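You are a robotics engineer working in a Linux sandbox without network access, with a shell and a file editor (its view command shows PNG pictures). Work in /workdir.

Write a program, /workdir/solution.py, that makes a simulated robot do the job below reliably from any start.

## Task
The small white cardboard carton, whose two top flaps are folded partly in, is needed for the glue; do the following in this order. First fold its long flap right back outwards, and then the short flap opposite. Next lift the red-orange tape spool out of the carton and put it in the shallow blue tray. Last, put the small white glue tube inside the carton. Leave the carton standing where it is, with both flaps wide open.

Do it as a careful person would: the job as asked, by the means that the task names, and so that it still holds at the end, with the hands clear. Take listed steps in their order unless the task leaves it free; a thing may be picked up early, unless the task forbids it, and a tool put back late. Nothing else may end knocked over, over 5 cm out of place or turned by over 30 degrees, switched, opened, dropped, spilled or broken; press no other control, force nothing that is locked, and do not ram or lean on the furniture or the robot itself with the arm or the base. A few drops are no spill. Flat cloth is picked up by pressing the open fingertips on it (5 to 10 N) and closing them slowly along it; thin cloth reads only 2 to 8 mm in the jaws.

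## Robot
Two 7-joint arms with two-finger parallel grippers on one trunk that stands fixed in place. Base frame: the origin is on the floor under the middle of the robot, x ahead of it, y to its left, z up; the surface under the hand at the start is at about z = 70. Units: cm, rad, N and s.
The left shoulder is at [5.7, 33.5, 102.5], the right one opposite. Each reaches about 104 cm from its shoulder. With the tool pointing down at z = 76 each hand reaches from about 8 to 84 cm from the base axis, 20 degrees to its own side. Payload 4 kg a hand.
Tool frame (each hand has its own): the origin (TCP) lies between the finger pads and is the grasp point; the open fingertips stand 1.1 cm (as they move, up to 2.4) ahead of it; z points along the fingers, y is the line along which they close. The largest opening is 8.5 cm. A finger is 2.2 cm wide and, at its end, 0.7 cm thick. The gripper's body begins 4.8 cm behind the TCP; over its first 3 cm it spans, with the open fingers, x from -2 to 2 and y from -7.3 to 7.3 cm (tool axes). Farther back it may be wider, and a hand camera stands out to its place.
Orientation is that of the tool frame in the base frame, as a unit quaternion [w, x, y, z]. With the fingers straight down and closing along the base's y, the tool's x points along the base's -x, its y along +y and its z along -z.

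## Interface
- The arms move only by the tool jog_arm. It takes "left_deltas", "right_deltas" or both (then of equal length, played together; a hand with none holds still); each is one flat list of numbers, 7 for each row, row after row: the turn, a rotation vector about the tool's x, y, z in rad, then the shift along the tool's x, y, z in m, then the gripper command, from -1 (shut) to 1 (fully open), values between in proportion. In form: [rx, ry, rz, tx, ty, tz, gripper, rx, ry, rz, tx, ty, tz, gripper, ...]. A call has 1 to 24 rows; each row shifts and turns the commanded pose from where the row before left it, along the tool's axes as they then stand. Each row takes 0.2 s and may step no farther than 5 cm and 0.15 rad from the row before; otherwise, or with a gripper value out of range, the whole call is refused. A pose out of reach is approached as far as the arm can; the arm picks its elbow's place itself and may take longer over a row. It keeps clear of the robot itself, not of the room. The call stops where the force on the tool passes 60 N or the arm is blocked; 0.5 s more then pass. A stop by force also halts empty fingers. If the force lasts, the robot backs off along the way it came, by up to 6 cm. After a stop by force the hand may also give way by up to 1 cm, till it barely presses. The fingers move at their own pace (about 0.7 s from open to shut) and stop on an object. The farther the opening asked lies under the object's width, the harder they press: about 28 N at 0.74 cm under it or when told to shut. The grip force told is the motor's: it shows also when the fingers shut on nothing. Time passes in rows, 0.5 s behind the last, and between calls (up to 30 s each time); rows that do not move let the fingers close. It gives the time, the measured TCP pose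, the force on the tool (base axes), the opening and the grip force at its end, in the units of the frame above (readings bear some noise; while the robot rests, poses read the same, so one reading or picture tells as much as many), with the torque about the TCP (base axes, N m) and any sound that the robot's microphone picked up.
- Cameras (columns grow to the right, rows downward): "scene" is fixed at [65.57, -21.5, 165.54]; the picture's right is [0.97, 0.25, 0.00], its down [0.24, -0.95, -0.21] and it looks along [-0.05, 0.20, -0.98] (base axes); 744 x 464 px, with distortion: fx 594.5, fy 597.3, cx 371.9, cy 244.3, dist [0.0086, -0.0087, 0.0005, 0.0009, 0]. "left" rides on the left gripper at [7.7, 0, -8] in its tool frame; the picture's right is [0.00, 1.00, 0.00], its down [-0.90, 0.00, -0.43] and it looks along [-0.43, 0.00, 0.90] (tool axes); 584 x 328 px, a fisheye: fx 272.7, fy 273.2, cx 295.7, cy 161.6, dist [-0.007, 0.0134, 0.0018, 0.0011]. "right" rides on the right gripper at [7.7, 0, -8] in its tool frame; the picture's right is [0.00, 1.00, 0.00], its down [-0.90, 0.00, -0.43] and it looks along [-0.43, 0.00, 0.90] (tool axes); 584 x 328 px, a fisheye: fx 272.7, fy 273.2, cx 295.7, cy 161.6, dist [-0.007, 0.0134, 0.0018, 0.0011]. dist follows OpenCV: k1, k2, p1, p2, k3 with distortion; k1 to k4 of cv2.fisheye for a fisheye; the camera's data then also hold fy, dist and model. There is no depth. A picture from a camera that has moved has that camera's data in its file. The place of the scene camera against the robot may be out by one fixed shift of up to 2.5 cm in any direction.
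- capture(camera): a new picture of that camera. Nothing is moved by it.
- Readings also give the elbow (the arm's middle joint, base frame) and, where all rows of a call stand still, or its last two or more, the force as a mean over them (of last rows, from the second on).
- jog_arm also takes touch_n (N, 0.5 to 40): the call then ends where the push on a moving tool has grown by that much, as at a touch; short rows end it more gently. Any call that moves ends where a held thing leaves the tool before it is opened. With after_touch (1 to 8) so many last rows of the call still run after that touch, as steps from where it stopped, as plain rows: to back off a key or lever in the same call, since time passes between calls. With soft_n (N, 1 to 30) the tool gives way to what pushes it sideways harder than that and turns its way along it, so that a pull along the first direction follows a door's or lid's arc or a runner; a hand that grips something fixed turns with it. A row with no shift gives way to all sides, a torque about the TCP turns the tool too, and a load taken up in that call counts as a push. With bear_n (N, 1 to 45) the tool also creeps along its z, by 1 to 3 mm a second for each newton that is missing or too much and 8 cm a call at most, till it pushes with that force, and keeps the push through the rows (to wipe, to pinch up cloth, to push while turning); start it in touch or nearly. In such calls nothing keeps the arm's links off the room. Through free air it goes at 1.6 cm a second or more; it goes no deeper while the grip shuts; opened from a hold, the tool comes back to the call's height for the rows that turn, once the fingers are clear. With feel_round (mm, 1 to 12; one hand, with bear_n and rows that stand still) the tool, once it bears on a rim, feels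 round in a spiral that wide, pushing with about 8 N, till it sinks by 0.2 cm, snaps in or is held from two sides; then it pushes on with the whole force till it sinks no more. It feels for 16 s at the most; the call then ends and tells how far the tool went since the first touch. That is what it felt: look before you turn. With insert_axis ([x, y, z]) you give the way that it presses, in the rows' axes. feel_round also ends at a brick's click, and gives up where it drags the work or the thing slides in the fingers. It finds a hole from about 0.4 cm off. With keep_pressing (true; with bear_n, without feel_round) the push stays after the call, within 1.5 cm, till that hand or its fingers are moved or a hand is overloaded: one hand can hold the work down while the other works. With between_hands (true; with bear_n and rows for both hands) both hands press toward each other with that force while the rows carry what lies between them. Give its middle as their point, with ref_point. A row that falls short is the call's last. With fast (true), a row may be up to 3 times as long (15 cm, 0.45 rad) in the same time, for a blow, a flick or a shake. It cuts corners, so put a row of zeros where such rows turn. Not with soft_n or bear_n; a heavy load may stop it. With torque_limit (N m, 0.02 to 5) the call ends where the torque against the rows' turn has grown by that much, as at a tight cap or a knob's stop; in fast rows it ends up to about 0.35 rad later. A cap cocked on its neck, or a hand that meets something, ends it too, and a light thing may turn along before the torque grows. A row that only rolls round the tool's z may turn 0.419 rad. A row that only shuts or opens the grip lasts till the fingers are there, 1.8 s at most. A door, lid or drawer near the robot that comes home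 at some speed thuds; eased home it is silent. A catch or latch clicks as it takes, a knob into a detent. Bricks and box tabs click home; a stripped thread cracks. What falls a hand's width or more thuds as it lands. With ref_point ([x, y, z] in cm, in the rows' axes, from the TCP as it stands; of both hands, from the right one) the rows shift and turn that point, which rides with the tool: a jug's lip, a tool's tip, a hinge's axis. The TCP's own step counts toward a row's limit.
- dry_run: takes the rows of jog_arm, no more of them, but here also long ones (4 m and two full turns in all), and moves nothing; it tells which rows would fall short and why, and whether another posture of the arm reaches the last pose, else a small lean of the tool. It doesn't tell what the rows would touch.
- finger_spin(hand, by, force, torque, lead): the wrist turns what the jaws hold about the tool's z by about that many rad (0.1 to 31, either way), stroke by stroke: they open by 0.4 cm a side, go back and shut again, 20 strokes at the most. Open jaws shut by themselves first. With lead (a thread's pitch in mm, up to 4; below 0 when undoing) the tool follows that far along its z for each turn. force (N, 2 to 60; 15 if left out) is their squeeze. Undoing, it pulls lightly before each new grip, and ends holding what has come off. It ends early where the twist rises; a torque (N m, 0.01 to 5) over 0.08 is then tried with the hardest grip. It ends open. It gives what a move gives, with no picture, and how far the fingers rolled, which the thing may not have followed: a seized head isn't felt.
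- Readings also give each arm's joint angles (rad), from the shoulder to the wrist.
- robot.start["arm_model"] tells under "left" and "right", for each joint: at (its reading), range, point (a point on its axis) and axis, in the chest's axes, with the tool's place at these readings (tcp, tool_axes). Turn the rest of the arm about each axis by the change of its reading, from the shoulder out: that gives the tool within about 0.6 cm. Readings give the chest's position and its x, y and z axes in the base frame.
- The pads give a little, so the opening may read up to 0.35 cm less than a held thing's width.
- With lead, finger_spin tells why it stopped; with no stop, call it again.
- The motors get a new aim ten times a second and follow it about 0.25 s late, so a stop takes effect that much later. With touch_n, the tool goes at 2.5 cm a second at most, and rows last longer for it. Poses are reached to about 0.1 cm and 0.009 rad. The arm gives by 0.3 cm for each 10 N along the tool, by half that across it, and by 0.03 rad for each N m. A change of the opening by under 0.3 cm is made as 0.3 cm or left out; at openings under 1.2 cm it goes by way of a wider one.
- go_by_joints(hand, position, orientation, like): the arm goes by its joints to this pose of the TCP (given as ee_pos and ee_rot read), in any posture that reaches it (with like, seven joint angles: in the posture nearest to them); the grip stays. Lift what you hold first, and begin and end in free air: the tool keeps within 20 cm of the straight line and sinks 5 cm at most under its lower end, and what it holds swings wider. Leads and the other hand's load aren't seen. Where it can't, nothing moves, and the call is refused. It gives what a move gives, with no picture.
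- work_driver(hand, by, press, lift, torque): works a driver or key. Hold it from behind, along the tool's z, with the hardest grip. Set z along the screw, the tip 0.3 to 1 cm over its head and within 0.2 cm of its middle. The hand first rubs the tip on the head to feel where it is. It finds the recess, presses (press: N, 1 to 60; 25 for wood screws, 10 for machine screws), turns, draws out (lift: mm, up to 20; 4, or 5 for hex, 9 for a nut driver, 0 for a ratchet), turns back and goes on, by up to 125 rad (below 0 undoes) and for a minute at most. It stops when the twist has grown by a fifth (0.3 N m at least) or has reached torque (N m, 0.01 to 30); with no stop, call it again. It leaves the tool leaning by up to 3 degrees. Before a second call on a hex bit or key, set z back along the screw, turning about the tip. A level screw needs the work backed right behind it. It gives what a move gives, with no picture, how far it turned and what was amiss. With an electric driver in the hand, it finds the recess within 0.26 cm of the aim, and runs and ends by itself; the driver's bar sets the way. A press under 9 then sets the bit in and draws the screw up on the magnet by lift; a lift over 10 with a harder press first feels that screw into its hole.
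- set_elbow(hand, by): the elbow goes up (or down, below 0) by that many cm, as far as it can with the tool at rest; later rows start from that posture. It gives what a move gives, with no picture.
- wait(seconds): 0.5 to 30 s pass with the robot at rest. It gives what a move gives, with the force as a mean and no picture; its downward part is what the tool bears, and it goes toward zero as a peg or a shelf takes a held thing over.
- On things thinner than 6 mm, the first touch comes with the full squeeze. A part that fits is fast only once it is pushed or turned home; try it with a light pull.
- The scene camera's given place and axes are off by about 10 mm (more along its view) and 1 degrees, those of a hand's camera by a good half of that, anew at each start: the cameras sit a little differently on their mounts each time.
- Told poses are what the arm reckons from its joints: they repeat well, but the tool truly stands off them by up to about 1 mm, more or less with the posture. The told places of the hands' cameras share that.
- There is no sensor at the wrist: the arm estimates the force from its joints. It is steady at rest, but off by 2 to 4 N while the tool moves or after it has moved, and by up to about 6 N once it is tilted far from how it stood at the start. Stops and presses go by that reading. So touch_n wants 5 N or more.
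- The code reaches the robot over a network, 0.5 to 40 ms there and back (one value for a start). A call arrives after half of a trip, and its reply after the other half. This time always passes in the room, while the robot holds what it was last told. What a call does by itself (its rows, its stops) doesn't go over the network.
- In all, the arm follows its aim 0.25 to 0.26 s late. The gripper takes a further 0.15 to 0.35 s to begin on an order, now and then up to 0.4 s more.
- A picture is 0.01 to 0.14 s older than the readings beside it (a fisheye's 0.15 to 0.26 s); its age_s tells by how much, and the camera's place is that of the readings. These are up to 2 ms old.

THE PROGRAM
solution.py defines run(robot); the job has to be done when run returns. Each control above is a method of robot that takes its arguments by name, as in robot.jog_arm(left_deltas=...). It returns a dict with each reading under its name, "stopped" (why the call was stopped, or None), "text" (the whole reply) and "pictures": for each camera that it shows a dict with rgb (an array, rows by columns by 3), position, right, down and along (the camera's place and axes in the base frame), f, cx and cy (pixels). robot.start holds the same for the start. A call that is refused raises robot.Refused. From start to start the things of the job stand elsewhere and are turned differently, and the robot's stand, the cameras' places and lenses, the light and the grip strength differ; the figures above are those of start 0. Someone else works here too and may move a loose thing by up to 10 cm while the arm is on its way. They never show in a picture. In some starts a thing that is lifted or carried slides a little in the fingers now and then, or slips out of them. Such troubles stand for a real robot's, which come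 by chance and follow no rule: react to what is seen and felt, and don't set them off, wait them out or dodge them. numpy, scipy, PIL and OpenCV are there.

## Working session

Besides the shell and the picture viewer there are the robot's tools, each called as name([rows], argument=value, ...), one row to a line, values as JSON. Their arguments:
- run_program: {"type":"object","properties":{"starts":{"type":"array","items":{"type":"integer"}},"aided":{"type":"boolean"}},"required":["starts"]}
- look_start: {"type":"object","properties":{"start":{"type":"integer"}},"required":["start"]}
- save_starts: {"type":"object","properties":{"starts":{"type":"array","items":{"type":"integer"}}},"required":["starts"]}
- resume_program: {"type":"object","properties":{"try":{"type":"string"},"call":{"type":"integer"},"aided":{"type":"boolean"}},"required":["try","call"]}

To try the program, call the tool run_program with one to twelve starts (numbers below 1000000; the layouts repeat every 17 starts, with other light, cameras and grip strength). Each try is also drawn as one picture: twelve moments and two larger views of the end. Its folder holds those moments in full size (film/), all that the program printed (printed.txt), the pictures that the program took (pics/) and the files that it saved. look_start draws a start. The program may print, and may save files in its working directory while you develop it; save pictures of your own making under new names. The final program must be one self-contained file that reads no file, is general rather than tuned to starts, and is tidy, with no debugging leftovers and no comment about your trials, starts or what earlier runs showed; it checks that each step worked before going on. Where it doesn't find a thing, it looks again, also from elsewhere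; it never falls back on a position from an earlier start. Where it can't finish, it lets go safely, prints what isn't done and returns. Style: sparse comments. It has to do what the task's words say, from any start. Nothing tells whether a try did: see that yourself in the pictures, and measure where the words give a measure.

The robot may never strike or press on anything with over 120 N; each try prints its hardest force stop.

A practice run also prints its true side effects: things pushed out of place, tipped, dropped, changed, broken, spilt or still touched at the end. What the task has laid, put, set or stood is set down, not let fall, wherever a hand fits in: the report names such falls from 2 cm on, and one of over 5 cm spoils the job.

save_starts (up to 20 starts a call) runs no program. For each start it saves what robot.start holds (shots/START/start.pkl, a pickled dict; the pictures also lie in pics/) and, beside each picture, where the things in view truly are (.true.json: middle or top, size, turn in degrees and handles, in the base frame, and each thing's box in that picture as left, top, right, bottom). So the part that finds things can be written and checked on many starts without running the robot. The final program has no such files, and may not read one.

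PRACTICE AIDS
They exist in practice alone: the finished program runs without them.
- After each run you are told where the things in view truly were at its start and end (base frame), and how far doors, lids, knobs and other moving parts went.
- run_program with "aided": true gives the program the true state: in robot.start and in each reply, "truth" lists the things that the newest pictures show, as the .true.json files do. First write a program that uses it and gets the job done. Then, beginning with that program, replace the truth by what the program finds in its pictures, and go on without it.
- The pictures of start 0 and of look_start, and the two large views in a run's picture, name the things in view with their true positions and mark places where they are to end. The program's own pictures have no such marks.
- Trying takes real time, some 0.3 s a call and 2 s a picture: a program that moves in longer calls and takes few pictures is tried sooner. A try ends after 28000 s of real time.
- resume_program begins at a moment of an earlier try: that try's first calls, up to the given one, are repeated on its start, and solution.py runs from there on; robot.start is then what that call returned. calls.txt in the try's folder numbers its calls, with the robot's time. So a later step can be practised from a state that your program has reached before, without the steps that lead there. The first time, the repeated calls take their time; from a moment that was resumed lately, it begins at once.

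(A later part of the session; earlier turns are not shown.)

```bash
cd /workdir; ls; ls src dev runs; cat src/10_geom.py; cat src/20_view.py
```

```text
dev
pics
runs
shots
solution.py
src
start0
summ.py
v
dev:
base.py
cam.py
e1.py
e2.py
e3.py
e4.py
e5.py
e6.py
fe.py
lib.py
mont.py
motion.py
t1.py
t2.py
t3.py
t4.py
t5.py

runs:
002_start11
003_start11
004_start9
005_start9
006_start13
007_start9

src:
10_geom.py
20_view.py
"""Open the carton's flaps, move the tape spool to the blue tray, lay the glue tube in the carton.

Lengths are in cm and angles in rad. Things are found with the hand cameras, whose
mounts are first calibrated on the fingers that they see.
"""
from dataclasses import dataclass, replace

import cv2
import numpy as np
from scipy import ndimage
from scipy.optimize import least_squares
from scipy.spatial.transform import Rotation

rad = np.radians
X, Y, UP = np.eye(3)
DOWN = np.diag([-1., 1., -1.])
TABLE = 70.0

SHOULDER = {'left': np.array([6., 33., 102.5]), 'right': np.array([6., -33., 102.5])}
HAND_LENGTH = 30.95
STRETCH = 73.3
WIDE = 8.5

BOX_L, BOX_W, BOX_H, CARD = 7.5, 5.0, 4.2, 0.1
FLAP_LENGTH = {1: 6.3, -1: 4.1}
FLAP_NAME = {1: 'long flap', -1: 'short flap'}
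SPOOL_R, HOLE_R, SPOOL_H = 2.25, 1.2, 2.6
TRAY_L, TRAY_W, TRAY_H = 19.0, 13.0, 2.4
TUBE_L, TUBE_W = 6.2, 1.3


class Failed(Exception):
    pass


def wrap(a):
    return (a + np.pi) % (2 * np.pi) - np.pi


def unit(v):
    return v / np.linalg.norm(v, axis=-1, keepdims=True)


def turn(v):
    return Rotation.from_rotvec(v).as_matrix()


def heading(a):
    return np.array([np.cos(a), np.sin(a), 0.])


def azimuth(v):
    return np.arctan2(v[1], v[0])


def flat(v):
    return np.array([v[0], v[1], 0.])


def at_height(p, h):
    return np.array([p[0], p[1], TABLE + h])


def tool(yaw, lean=(0, 0, 0)):
    return turn(lean) @ turn(yaw * UP) @ DOWN


def yaw_and_lean(R):
    axis = np.cross(-UP, R[:, 2])
    s = np.linalg.norm(axis)
    lean = axis / s * np.arctan2(s, -R[2, 2]) if s > 1e-9 else np.zeros(3)
    return azimuth((turn(-lean) @ R @ DOWN)[:, 0]), lean


def tip_ahead(opening):
    """How far the fingertips stand ahead of the TCP."""
    return np.sqrt(5.75 ** 2 - (opening / 2 - 0.65) ** 2) - 3.37


def lattice(*axes):
    return np.stack(np.meshgrid(*axes, indexing='ij'), -1)


def along_edge(a, b, spacing=0.25, margin=0.3):
    """Rows of (point, direction) on a straight edge."""
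    a, b = np.asarray(a, float), np.asarray(b, float)
    length = np.linalg.norm(b - a)
    s = np.linspace(margin, length - margin, max(2, int(length / spacing)))[:, None]
    d = (b - a) / length
    return np.hstack([a + s * d, 0 * s + d])


def finger_parts(opening):
    """Corner points of the convex parts of both fingers, in the tool frame."""
    h, t = opening / 2, tip_ahead(opening)
    knee = np.array([6.2, -8.7]) if opening > 7 else np.array([5.6, -7.0])
    outlines = [(1.1, [(h, t), (h + .65, t), (h, t - 3.8), (h + .65, t - 3.8)]),
                (0.7, [(h + .6, t - .6), (h + 1.35, t - .7), (h + 1.35, t - 4), (h + .6, t - 4)]),
                (1.4, [(h, t - 4), (h + 1.3, t - 3.8), (h + 3.0, t - 4.5), knee + (1.2, 0),
                       (0.7, -8), (max(h - 1.8, 0), t - 6)])]
    return [np.array([(x, s * y, z) for y, z in outline for x in (-half, half)])
            for half, outline in outlines for s in (1, -1)]


class View:
    """A hand camera's picture, with the tool pose at which it was taken."""

    def __init__(self, picture, tcp, R, opening, mount=None):
        self.tcp, self.R, self.opening = tcp, R, opening
        self.focal = np.array([picture['f'], picture.get('fy', picture['f'])])
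        self.centre = np.array([picture['cx'], picture['cy']])
        self.dist = np.asarray(picture['dist'], float)[:4]
        if mount is None:
            axes = np.array([picture[k] for k in ('right', 'down', 'along')], float).T
            mount = np.r_[R.T @ (picture['position'] - tcp), Rotation.from_matrix(R.T @ axes).as_rotvec()]
        self.mount = mount
        rgb = np.asarray(picture['rgb'], np.float32)
        grey = cv2.GaussianBlur(rgb.mean(2), (0, 0), 0.7)
        logs = np.log(cv2.GaussianBlur(rgb, (0, 0), 1.0) + 6)
        blue, red = logs[..., 2] - logs[..., 0], logs[..., 0] - logs[..., 1]
        self.lens = cv2.erode((cv2.blur(grey, (5, 5)) > 4).astype(np.uint8), np.ones((9, 9))) > 0
        bright = grey > np.median(grey[self.lens])
        self.light = grey / np.median(grey[bright])
        self.blue = blue - np.median(blue[bright])
        self.red = red - np.median(red[bright])
        self.held = None

    @property
    def eye(self):
        return self.tcp + self.R @ self.mount[:3]

    def from_tool(self, points, mount=None):
        mount = self.mount if mount is None else mount
        c = (points - mount[:3]) @ turn(mount[3:])
        r = np.hypot(c[..., 0], c[..., 1]) + 1e-12
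        t = np.arctan2(r, c[..., 2])
        bent = t * np.polyval([*self.dist[::-1], 1], np.minimum(t, 1.4) ** 2)
        return c[..., :2] * (bent / r)[..., None] * self.focal + self.centre

    def project(self, points):
        return self.from_tool((points - self.tcp) @ self.R)

    @staticmethod
    def sample(image, uv, outside=0.):
        coords = [uv[..., 1], uv[..., 0]]
        return ndimage.map_coordinates(image.astype(np.float32, copy=False), coords, order=1, cval=outside)

    def outline(self, tool_points):
        mask = np.zeros(self.light.shape, np.uint8)
        pairs = (tool_points[:, None] + tool_points[None]).reshape(-1, 3) / 2
        uv = np.clip(self.from_tool(pairs), -2000, 2000)
        return cv2.fillConvexPoly(mask, cv2.convexHull(uv.astype(np.int32)), 1)

    def clear(self):
        """Where neither the gripper nor its load hides the room."""
        parts = finger_parts(self.opening) + ([] if self.held is None else [self.held])
        hidden = cv2.dilate(np.max([self.outline(p) for p in parts], 0), np.ones((9, 9)))
        return (self.lens & (hidden == 0)).astype(np.float32)


def pixels_and_normals(project, edges):
    uv = project(edges[..., :3])
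    t = unit(project(edges[..., :3] + 0.02 * edges[..., 3:]) - uv + 1e-9)
    return uv, np.stack([-t[..., 1], t[..., 0]], -1)


def nearest_steps(channels, uv, normal, span, rising=False):
    """The strongest step near each pixel along its normal: its place and its height."""
    s = np.arange(-span - 3, span + 3.01, 0.5)
    line = uv[:, None] + s[:, None] * normal[:, None]
    slopes = [ndimage.gaussian_filter1d(View.sample(c, line), 1.2, axis=1, order=1) * 6 for c in channels]
    height = np.maximum(slopes[0], 0) if rising else np.sqrt(np.sum(np.square(slopes), 0))
    peak = (height >= np.roll(height, 1, 1)) & (height >= np.roll(height, -1, 1)) & (abs(s) <= span)
    k = np.argmax(peak * np.sqrt(height) * np.exp(-0.5 * (s / span) ** 2), 1).clip(1, len(s) - 2)
    a, b, c = (height[np.arange(len(k)), k + d] for d in (-1, 0, 1))
    shift = s[k] + 0.25 * np.clip((a - c) / np.minimum(a - 2 * b + c, -1e-9), -1, 1)
    return uv + shift[:, None] * normal, b * peak.any(1)


def finger_edges(opening):
    """Outline edges of the open fingers, directed so that their normals point out of them."""
    h, t = opening / 2, tip_ahead(opening)
    edges = []
    for side in (1, -1):
        for a, b, spacing in FINGER_EDGES:
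            a, b = ([x, side * (h + y), t + z] for x, y, z in ((b, a) if side > 0 else (a, b)))
            edges.append(along_edge(a, b, spacing, 0))
    return np.vstack(edges)


def calibrate(views, told):
    """The camera's place on the tool that puts the fingers where the pictures show them."""
    edges = [finger_edges(v.opening) for v in views]
    steps = np.arange(-1.4, 1.41, 0.14)
    shifts = lattice(steps, steps, steps).reshape(-1, 3)
    score = np.zeros(len(shifts))
    for v, e in zip(views, edges):
        uv, normal = pixels_and_normals(lambda p: v.from_tool(p - shifts[:, None], told), e[None, ::2])
        dim = np.log(cv2.GaussianBlur(v.light, (0, 0), 1.5).clip(0.15, 0.8))
        score += (v.sample(dim, uv + 3 * normal) - v.sample(dim, uv - 3 * normal)).clip(-0.7, 0.7).mean(1)
    mount = told + np.r_[shifts[np.argmax(score)], 0, 0, 0]
    for span in (7, 4, 2.5, 2):
        hits = []
        for v, e in zip(views, edges):
            uv, normal = pixels_and_normals(lambda p: v.from_tool(p, mount), e)
            place, height = nearest_steps([v.light], uv, normal, span, rising=True)
            hits.append((v, e[:, :3], place, normal, np.clip(height / 0.2, 0, 1) ** 2))

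        def misses(m):
            off = [w * np.sum((v.from_tool(p, m) - place) * n, 1) for v, p, place, n, w in hits]
            return np.concatenate(off + [(m - told) / np.repeat([0.5, 0.008], 3)])
        mount = least_squares(misses, mount, loss='soft_l1', f_scale=0.4, x_scale=np.repeat([1, .05], 3)).x
    return mount
```

```bash
cd /workdir; cat dev/lib.py dev/base.py dev/motion.py dev/e6.py dev/fe.py dev/mont.py dev/cam.py
```

```text
import glob,pickle,json,os
_src=''.join(open(f).read() for f in sorted(glob.glob('/workdir/src/*.py')))
exec(compile(_src,'sol','exec'))
np.set_printoptions(precision=3,suppress=True,linewidth=200)
def qm(q): return Rotation.from_quat([*q[1:],q[0]]).as_matrix()
def startview(s,h):
    st=pickle.load(open(f'/workdir/shots/{s}/start.pkl','rb'))
    v=View(st['pictures'][h],np.array(st[h+'_ee_pos']),qm(st[h+'_ee_rot']),st[h+'_grip_width']); v.rgb=st['pictures'][h]['rgb']
    return v
def big(v,S=3,g=0.7): return np.ascontiguousarray(cv2.resize((255*(v.rgb/255.)**g).astype(np.uint8),None,fx=S,fy=S,interpolation=cv2.INTER_CUBIC))
def dots(im,uv,col,S=3,r=1):
    for p in np.reshape(uv,(-1,2)):
        if np.all(np.abs(p)<5000): cv2.circle(im,tuple(int(x) for x in np.round((p+.5)*S-.5)),r,col,-1)
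def save(im,f='a'): cv2.imwrite(f'/workdir/v/{f}.png',im[:,:,::-1])
import numpy as np, cv2, pickle, json
from scipy.spatial.transform import Rotation as Rot

def qmat(q):
    return Rot.from_quat([q[1], q[2], q[3], q[0]]).as_matrix()
def rotv(v):
    return Rot.from_rotvec(v).as_matrix()
def rz(a): return rotv([0,0,a])
def rx(a): return rotv([a,0,0])
def ry(a): return rotv([0,a,0])
DOWN = np.diag([-1., 1., -1.])
def gcmd(w): return float(np.clip(w/8.5*2-1,-1,1))
D=np.radians

class Arm:
    def __init__(s, robot, side):
        s.robot, s.side = robot, side
        s.grip = 1.0 if robot.start[side+'_grip_width']>8.3 else gcmd(robot.start[side+'_grip_width'])
        s.take(robot.start)
    def take(s, r):
        s.last = r
        s.p = np.array(r[s.side+'_ee_pos'], float)
        s.R = qmat(r[s.side+'_ee_rot'])
        s.w = r[s.side+'_grip_width']
        s.f = np.array(r[s.side+'_wrist_force'], float)
    def rows(s, way, step=4.0, turn=0.14):
        p, R = s.p, s.R
        out = []
        for q, Q, g in way:
            q = np.array(q, float)
            rv = Rot.from_matrix(R.T @ Q).as_rotvec()
            n = max(1, int(np.ceil(max(np.linalg.norm(q-p)/step, np.linalg.norm(rv)/turn)-1e-6)))
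            d = (q-p)/n
            for i in range(n):
                out.append([*(rv/n), *(R.T @ d/100), g])
                R = R @ rotv(rv/n)
            p = q
        return out
    def path(s, way, step=4.0, turn=0.14, **kw):
        rows = s.rows(way, step, turn)
        for i in range(0, len(rows), 24):
            r = s.robot.jog_arm(**{s.side+'_deltas': [float(v) for row in rows[i:i+24] for v in row]}, **kw)
            s.take(r)
            if r['stopped']:
                print('STOP', r['stopped']); break
        s.grip = way[-1][2]
        return r
    def go(s, p, R=None, g=None, **kw):
        R = s.R if R is None else R
        g = s.grip if g is None else g
        r = s.path([(p, R, g)], **kw)
        print(s.side,'go', np.round(p,2), '->', s.p, 'rot err', np.round(np.linalg.norm(Rot.from_matrix(s.R.T@R).as_rotvec()),3), 'w', s.w, 'f', s.f, 't', r['clock'])
        return r

def truth(r, name):
    t = r['truth']
    if isinstance(t, dict): t = t.get('things', t)
    for x in t:
        if x['name']==name: return x

def show(r, names=('white box lid','white box flap','white card box','orange tape spool','white glue tube')):
    for n in names:
        t=truth(r,n)
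        if t: print('     ',n,t.get('now'),t['centre'],t.get('tilt'),t.get('yaw'))

SH={'left':np.array([6,33,102.5]),'right':np.array([6,-33,102.5])}
def tip_of(w):
    y=3.6-(8.5-w)/2
    return 1.1+np.sqrt(5.75**2-y*y)-np.sqrt(5.75**2-3.6**2)
def reach(side,p,R):
    return np.linalg.norm(np.asarray(p)-30.95*R[:,2]-SH[side])
def leaned(side,pts,yaw,limit=72.8,tip=0.):
    pts=np.atleast_2d(np.array(pts,float))
    d=pts.mean(0)-SH[side]; d[2]=0; d/=np.linalg.norm(d)
    ax=np.cross(d,[0,0,1])
    for a in np.arange(0,60,0.5):
        R=rotv(ax*D(a))@rz(yaw)@DOWN
        if max(reach(side,p-tip*R[:,2],R) for p in pts)<=limit: break
    return R
def sweep(A,c,sgn,L,R,end=3,depth=1.2):
    h=c+[0,2.5*sgn,4.2]; out=np.array([0,sgn,0.]); up=np.array([0,0,1.])
    T=tip_of(0)
    corners=np.array([[x,y,T] for x in(-1.1,1.1) for y in(-.62,.62)])@R.T
    way=[]
    for a in [138,125,115,105,95,85,75,65,55,45,35,25,15,8,end]:
        a0=min(a,125)
        u=out*np.cos(D(a0))+up*np.sin(D(a0)); n=out*np.sin(D(a0))-up*np.cos(D(a0))
        lead=corners[np.argmax(corners@(n if a0<90 else out))]
        z=R[:,2]; zz=np.array([0,z[1],z[2]]); zz/=np.linalg.norm(zz)
        if zz@n<0: q=h+L*u+depth*zz
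        else: q=h+(L-depth)*u
        if a>125: q=q-out*0.6
        p=q-lead; p[0]=c[0]-T*z[0]
        way.append((p,R,-1))
    A.path([(way[0][0]+[0,0,4],R,-1),way[0],way[0]],step=2)
    r=A.path(way[1:],step=0.8)
    print('end',way[-1][0],A.p)
    show(A.robot.capture(camera=A.side))
    A.go(A.p+[0,0,5],R)
    A.take(A.robot.wait(seconds=2))
    show(A.robot.capture(camera=A.side))
SHOULDER = {'left': np.array([6., 33., 102.5]), 'right': np.array([6., -33., 102.5])}
UP = np.array([0., 0., 1.])
def wrap(a): return (a + np.pi) % (2 * np.pi) - np.pi
def split(R):
    axis = np.cross(-UP, R[:, 2])
    s = np.linalg.norm(axis)
    lean = axis / s * np.arctan2(s, -R[2, 2]) if s > 1e-9 else np.zeros(3)
    F = rotv(-lean) @ R @ DOWN
    return np.arctan2(F[1, 0], F[0, 0]), lean
def tool(yaw, lean=(0, 0, 0)):
    return rotv(lean) @ rz(yaw) @ DOWN

class Hand:
    def __init__(s, robot, side):
        s.robot, s.side = robot, side
        s.read(robot.start)
        s.aim_p, s.aim_R = s.p, s.R
        s.opening = min(s.width, 8.5)
    def read(s, r):
        s.reply = r
        s.p = np.array(r[s.side + '_ee_pos'], float)
        s.R = qmat(r[s.side + '_ee_rot'])
        s.width = r[s.side + '_grip_width']
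        s.joints = r[s.side + '_joint angles']
    def follow(s, poses, opening=None, **kw):
        if opening is not None: s.opening = opening
        g = gcmd(s.opening)
        for i in range(0, len(poses), 24):
            part = poses[i:i + 24]
            p, R, rows = s.aim_p, s.aim_R, []
            for q, Q in part:
                rows += [*Rot.from_matrix(R.T @ Q).as_rotvec(), *(R.T @ (q - p) / 100), g]
                p, R = q, Q
            s.read(s.robot.jog_arm(**{s.side + '_deltas': [float(v) for v in rows]}, **kw))
            off = np.linalg.norm(s.p - p); tw = Rot.from_matrix(s.R.T @ R).magnitude()
            if s.reply['stopped'] or off > 0.3 or tw > 0.03:
                print('SHORT', s.side, np.round(p,2), s.p, round(tw,3), s.reply['stopped'], s.reply['text'][:300] if not s.reply['stopped'] else '')
                s.aim_p, s.aim_R = s.p, s.R
                return False
            s.aim_p, s.aim_R = p, R
        return True
    def line(s, p0, R0, p, R, step, turn=None):
        (y0, l0), (y1, l1) = split(R0), split(R)
        turn = wrap(y1 - y0) if turn is None else turn
        n = int(max(1, np.ceil(max(np.linalg.norm(p - p0) / step, (abs(turn) + np.linalg.norm(l1 - l0)) / 0.14))))
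        return [(p0 + (p - p0) * t, tool(y0 + turn * t, l0 + (l1 - l0) * t)) for t in np.arange(1, n + 1) / n]
    def go(s, p, R=None, opening=None, step=4., far=False, **kw):
        R = s.aim_R if R is None else R
        p = np.array(p, float)
        turn = None
        if far:
            q7 = s.joints[6] * (1 if s.side == 'right' else -1)
            now = (q7 + np.pi) % (2 * np.pi)
            d = p - 31 * R[:, 2] - SHOULDER[s.side]
            then = (split(R)[0] - np.arctan2(d[1], d[0])) % (2 * np.pi)
            turn = wrap(split(R)[0] - split(s.aim_R)[0])
            turn += 2 * np.pi * np.round((then - now - turn) / (2 * np.pi))
        return s.follow(s.line(s.aim_p, s.aim_R, p, R, step, turn), opening, **kw)
    def look(s):
        s.read(s.robot.wait(seconds=0.5))
        r = s.robot.capture(camera=s.side)
        s.truth = r
        return r['pictures'][s.side]
    def grip(s, w):
        s.follow([(s.aim_p, s.aim_R)], w)

def fold(A,c,sgn,L,R,end=4,depth=1.2):
    h=c+[0,2.5*sgn,4.2]; out=np.array([0,sgn,0.]); up=np.array([0,0,1.])
    T=tip_of(0)
    corners=np.array([[x,y,T] for x in(-1.1,1.1) for y in(-.62,.62)])@R.T
    way=[]
    for a in [138,*np.linspace(125,end,18)]:
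        a0=min(a,125)
        u=out*np.cos(D(a0))+up*np.sin(D(a0)); n=out*np.sin(D(a0))-up*np.cos(D(a0))
        z=R[:,2]; zz=np.array([0,z[1],z[2]]); zz/=np.linalg.norm(zz)
        lead=corners[np.argmax(corners@n)] if zz@n>0 else corners[np.argmax(corners@out)]
        if zz@n<0: q=h+L*u+depth*zz
        else: q=h+(L-depth)*u
        if a>125: q=q-out*0.6
        p=q-lead; p[0]=c[0]-T*z[0]
        way.append((p,R))
    A.go(way[0][0]+[0,0,3.5],R,0,far=True)
    A.go(way[0][0],step=2)
    A.follow(way[1:])
    A.go(A.aim_p+[0,0,5])
np.set_printoptions(precision=3,suppress=True)
def run(robot):
    c = np.array([68,-5,70.])
    A = Hand(robot,'right')
    R=tool(D(-90)); z=R[:,2]
    def at(h,w,dx=0): return c+[dx,0,h]-z*tip_of(w)
    def sh(): 
        A.read(robot.wait(seconds=.5));print('w',A.width,A.reply['right_grip_force'],A.p, A.reply['right_wrist_force'])
    def tr(): show(robot.capture(camera='right'),['white card box','orange tape spool'])
    A.go(at(6,3.8),R,3.8)
    for w in [4.6,4.7,4.8,5.1]:
        A.go(at(2.95,4.7),step=.5,touch_n=5)
        A.grip(w); sh()
        A.go(at(4.0,4.7),step=.3); tr()
        A.go(at(2.95,4.7),step=.3,touch_n=5)
        A.grip(3.8); sh()
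    A.grip(4.55);sh()
    A.go(at(1.2,4.55),step=.3,touch_n=5); A.grip(3.6); sh()
    A.go(at(7,4.55),step=1); A.go(at(7,4.55,-12)); A.go(at(1.15,4.55,-12),step=1); A.grip(6.5)
    for a in [0,9,18,27,36,45]:
        A.go(A.aim_p,tool(D(-90+a)))
        A.grip(3.9); sh(); tr(); A.grip(6.5)
    A.go(at(6,4.5,-12),R)
    for w in [0,4.5,8.5]:
        A.go(at(1.0,w,-12)+[0,-9,4],R,w)
        A.go(at(0.6,w,-12)+[0,-9,0],R,w);sh()
        A.go(at(-1,w,-12)+[0,-9,0],R,w,step=0.1,touch_n=5);sh();print('tip',w,A.p[2]-70,tip_of(w))
        A.go(A.aim_p+[0,0,2])
FINGER_EDGES = [
 ((-1.1,0,-3.4),(-1.1,0,-.7),.1),
 ((-.6,0,0),(.6,0,0),.08),
 ((1.0,.1,-.2),(1.0,.52,-.2),.03),
 ((.7,1.28,-1.3),(.7,1.28,-3.1),.1),
 ((1.3,2.35,-4.55),(1.3,2.65,-4.55),.03),
 ((1.3,3.05,-5.2),(1.3,2.95,-6.2),.08),
]
import sys
from PIL import Image, ImageDraw
out=sys.argv[1]; cols=int(sys.argv[2]); sc=float(sys.argv[3]); fs=sys.argv[4:]
ims=[Image.open(f).convert('RGB') for f in fs]
ims=[i.resize((int(i.width*sc),int(i.height*sc)),Image.LANCZOS) for i in ims]
w=max(i.width for i in ims);h=max(i.height for i in ims)
W=Image.new('RGB',(w*cols,h*((len(ims)+cols-1)//cols)))
for k,i in enumerate(ims):
    ImageDraw.Draw(i).text((4,4),'/'.join(fs[k].split('/')[-3:]),fill=(255,255,0))
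    W.paste(i,(w*(k%cols),h*(k//cols)))
W.save(out)
import numpy as np, json, cv2
def loadpic(f):
    d=json.load(open(f+'.json'))
    for k in ['position','right','down','along','dist']: d[k]=np.array(d[k],float)
    d['rgb']=cv2.imread(f+'.png')[:,:,::-1].copy()
    return d
def proj(d,P):
    Rm=np.array([d['right'],d['down'],d['along']])
    c=(np.asarray(P,float)-d['position'])@Rm.T
    x,y,z=c[...,0],c[...,1],c[...,2]
    k=d['dist']
    if d['model']=='fisheye':
        r=np.hypot(x,y)+1e-12; t=np.arctan2(r,z); t2=t*t
        s=t*(1+t2*(k[0]+t2*(k[1]+t2*(k[2]+t2*k[3]))))/r
        u,v=x*s,y*s
    else:
        x=x/z;y=y/z;r2=x*x+y*y
        s=1+r2*(k[0]+r2*(k[1]+r2*k[4]))
        u=x*s+2*k[2]*x*y+k[3]*(r2+2*x*x); v=y*s+k[2]*(r2+2*y*y)+2*k[3]*x*y
    return np.stack([u*d['f']+d['cx'],v*d['fy']+d['cy']],-1)
```

View /workdir/start0/pics/000_scene.png

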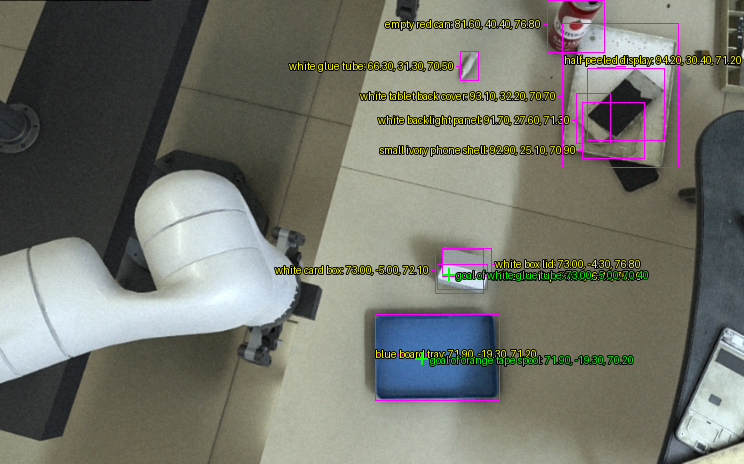

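```bash
cd /workdir; cat shots/7/pics/*scene.true.json | head -c 5000; echo; ls shots/7/pics; python3 - <<'E'
import json,glob
for s in range(17):
    f=glob.glob(f'/workdir/shots/{s}/pics/*scene.true.json')[0]
    t=json.load(open(f)); t=t if isinstance(t,list) else t.get('things',t)
    o=[]
    for x in t:
        if x['name'] in('white card box','white glue tube') or 'tray' in x['name'] and 'blue' in x['name']:
            o.append((x['name'][-5:],x['centre'][:2],x.get('yaw')))
    print(s,o)
E
```

```text
{"time_s": 0.0, "things": [{"name": "white box lid", "centre": [73.0, 5.7, 76.8], "moves": "turns", "axis": [1.0, 0.0, 0.0], "pivot": [73.0, 7.5, 74.2], "now": 125.0, "shut_open": [175.0, 0.0], "box": [293, 198, 331, 266]}, {"name": "white box flap", "centre": [73.0, 3.6, 75.9], "moves": "turns", "axis": [1.0, 0.0, 0.0], "pivot": [73.0, 2.5, 74.2], "now": -125.0, "shut_open": [-170.0, 0.0], "box": [317, 207, 344, 253]}, {"name": "orange tape spool", "centre": [73.0, 5.0, 71.4], "size": [4.5, 4.3, 2.6], "yaw": -90.0, "tilt": 0, "foot_top_z": [70.1, 72.7], "box": [317, 249, 334, 260]}, {"name": "board tray", "top": [65.6, -12.0, 70.2], "size": [17.6, 11.6], "yaw": 95.0}, {"name": "white glue tube", "centre": [66.1, 6.1, 70.5], "size": [6.2, 1.4, 1.2], "yaw": 74.0, "tilt": 5, "foot_top_z": [69.6, 71.4], "box": [308, 282, 351, 293]}, {"name": "white card box", "centre": [73.0, 5.0, 72.1], "size": [7.5, 5.0, 4.2], "yaw": 0.0, "tilt": 0, "foot_top_z": [70.0, 74.2], "box": [295, 226, 345, 274]}, {"name": "blue board tray", "centre": [65.6, -12.0, 71.2], "size": [19.0, 13.0, 2.4], "yaw": 95.0, "tilt": 0, "foot_top_z": [70.0, 72.4], "box": [369, 182, 521, 311]}, {"name": "empty red can", "centre": [81.6, 50.4, 76.8], "size": [5.4, 5.4, 13.6], "yaw": -132.0, "tilt": 0, "foot_top_z":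 [70.0, 83.6], "box": [-20, 266, 27, 323]}]}
000_left.json
000_left.png
000_left.true.json
000_right.json
000_right.png
000_right.true.json
000_scene.json
000_scene.png
000_scene.true.json
0 [(' tube', [66.3, 31.3], -103.0), ('d box', [73.0, -5.0], 0.0), (' tray', [71.9, -19.3], 15.0)]
1 [(' tube', [68.4, 20.6], 166.0), ('d box', [78.0, 5.0], 0.0), (' tray', [62.6, -37.2], -67.0)]
2 [(' tube', [57.3, 21.2], -19.0), ('d box', [73.0, -5.0], 0.0), (' tray', [73.2, -33.8], 113.0)]
3 [(' tube', [73.1, 27.2], 59.0), ('d box', [73.0, 0.0], 0.0), (' tray', [70.4, -19.2], -171.0)]
4 [(' tube', [57.9, 40.6], 124.0), ('d box', [73.0, 0.0], 0.0), (' tray', [58.5, -13.9], 175.0)]
5 [(' tube', [60.6, 45.9], -52.0), ('d box', [73.0, 5.0], 0.0), (' tray', [74.2, -18.8], 60.0)]
6 [(' tube', [59.0, 12.3], 14.0), ('d box', [73.0, -5.0], 0.0), (' tray', [62.8, -38.5], 17.0)]
7 [(' tube', [66.1, 6.1], 74.0), ('d box', [73.0, 5.0], 0.0), (' tray', [65.6, -12.0], 95.0)]
8 [(' tube', [52.0, 22.7], -29.0), ('d box', [68.0, 0.0], 0.0), (' tray', [69.2, -30.8], 153.0)]
9 [(' tube', [49.8, 25.6], -15.0), ('d box', [68.0, -5.0], 0.0), (' tray', [52.5, -31.1], 122.0)]
10 [(' tube', [62.6, 6.4], -134.0), ('d box', [73.0, 0.0], 0.0), (' tray', [65.7, -31.3], 131.0)]
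11 [(' tube', [67.2, 23.7], -59.0), ('d box', [68.0, 0.0], 0.0), (' tray', [61.9, -19.1], -63.0)]
12 [(' tube', [67.4, 7.0], 15.0), ('d box', [73.0, -5.0], 0.0), (' tray', [61.7, -48.3], -71.0)]
13 [(' tube', [69.5, 22.2], -62.0), ('d box', [78.0, 5.0], 0.0), (' tray', [77.5, -15.7], 97.0)]
14 [(' tube', [57.9, 20.5], -38.0), ('d box', [73.0, -5.0], 0.0), (' tray', [59.9, -42.7], -48.0)]
15 [(' tube', [58.8, 15.5], 176.0), ('d box', [73.0, -5.0], 0.0), (' tray', [59.7, -35.9], -176.0)]
16 [(' tube', [54.8, 36.7], 91.0), ('d box', [68.0, -5.0], 0.0), (' tray', [52.7, -38.1], -142.0)]
```

```bash
cd /workdir; ls runs/004_start9/pics runs/006_start13/pics runs/007_start9/pics | head -120; python3 dev/mont.py v/a.png 2 1.3 shots/7/pics/000_left.png shots/7/pics/000_right.png shots/12/pics/000_left.png shots/12/pics/000_right.png
```

```text
runs/004_start9/pics:
000_left.json
000_left.png
000_right.json
000_right.png
000_scene.json
000_scene.png
002_right.json
002_right.png
007_right.json
007_right.png
010_right.json
010_right.png
015_right.json
015_right.png
019_right.json
019_right.png
022_right.json
022_right.png
026_right.json
026_right.png
029_right.json
029_right.png

runs/006_start13/pics:
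000_left.json
000_left.png
000_right.json
000_right.png
000_scene.json
000_scene.png
002_right.json
002_right.png
006_right.json
006_right.png
013_right.json
013_right.png
020_right.json
020_right.png
024_right.json
024_right.png
027_right.json
027_right.png
032_right.json
032_right.png
037_right.json
037_right.png

runs/007_start9/pics:
037_right.json
037_right.png
046_right.json
046_right.png
056_right.json
056_right.png
065_right.json
065_right.png
084_right.json
084_right.png
090_right.json
090_right.png
096_right.json
096_right.png
102_right.json
102_right.png
108_right.json
108_right.png
113_right.json
113_right.png
```

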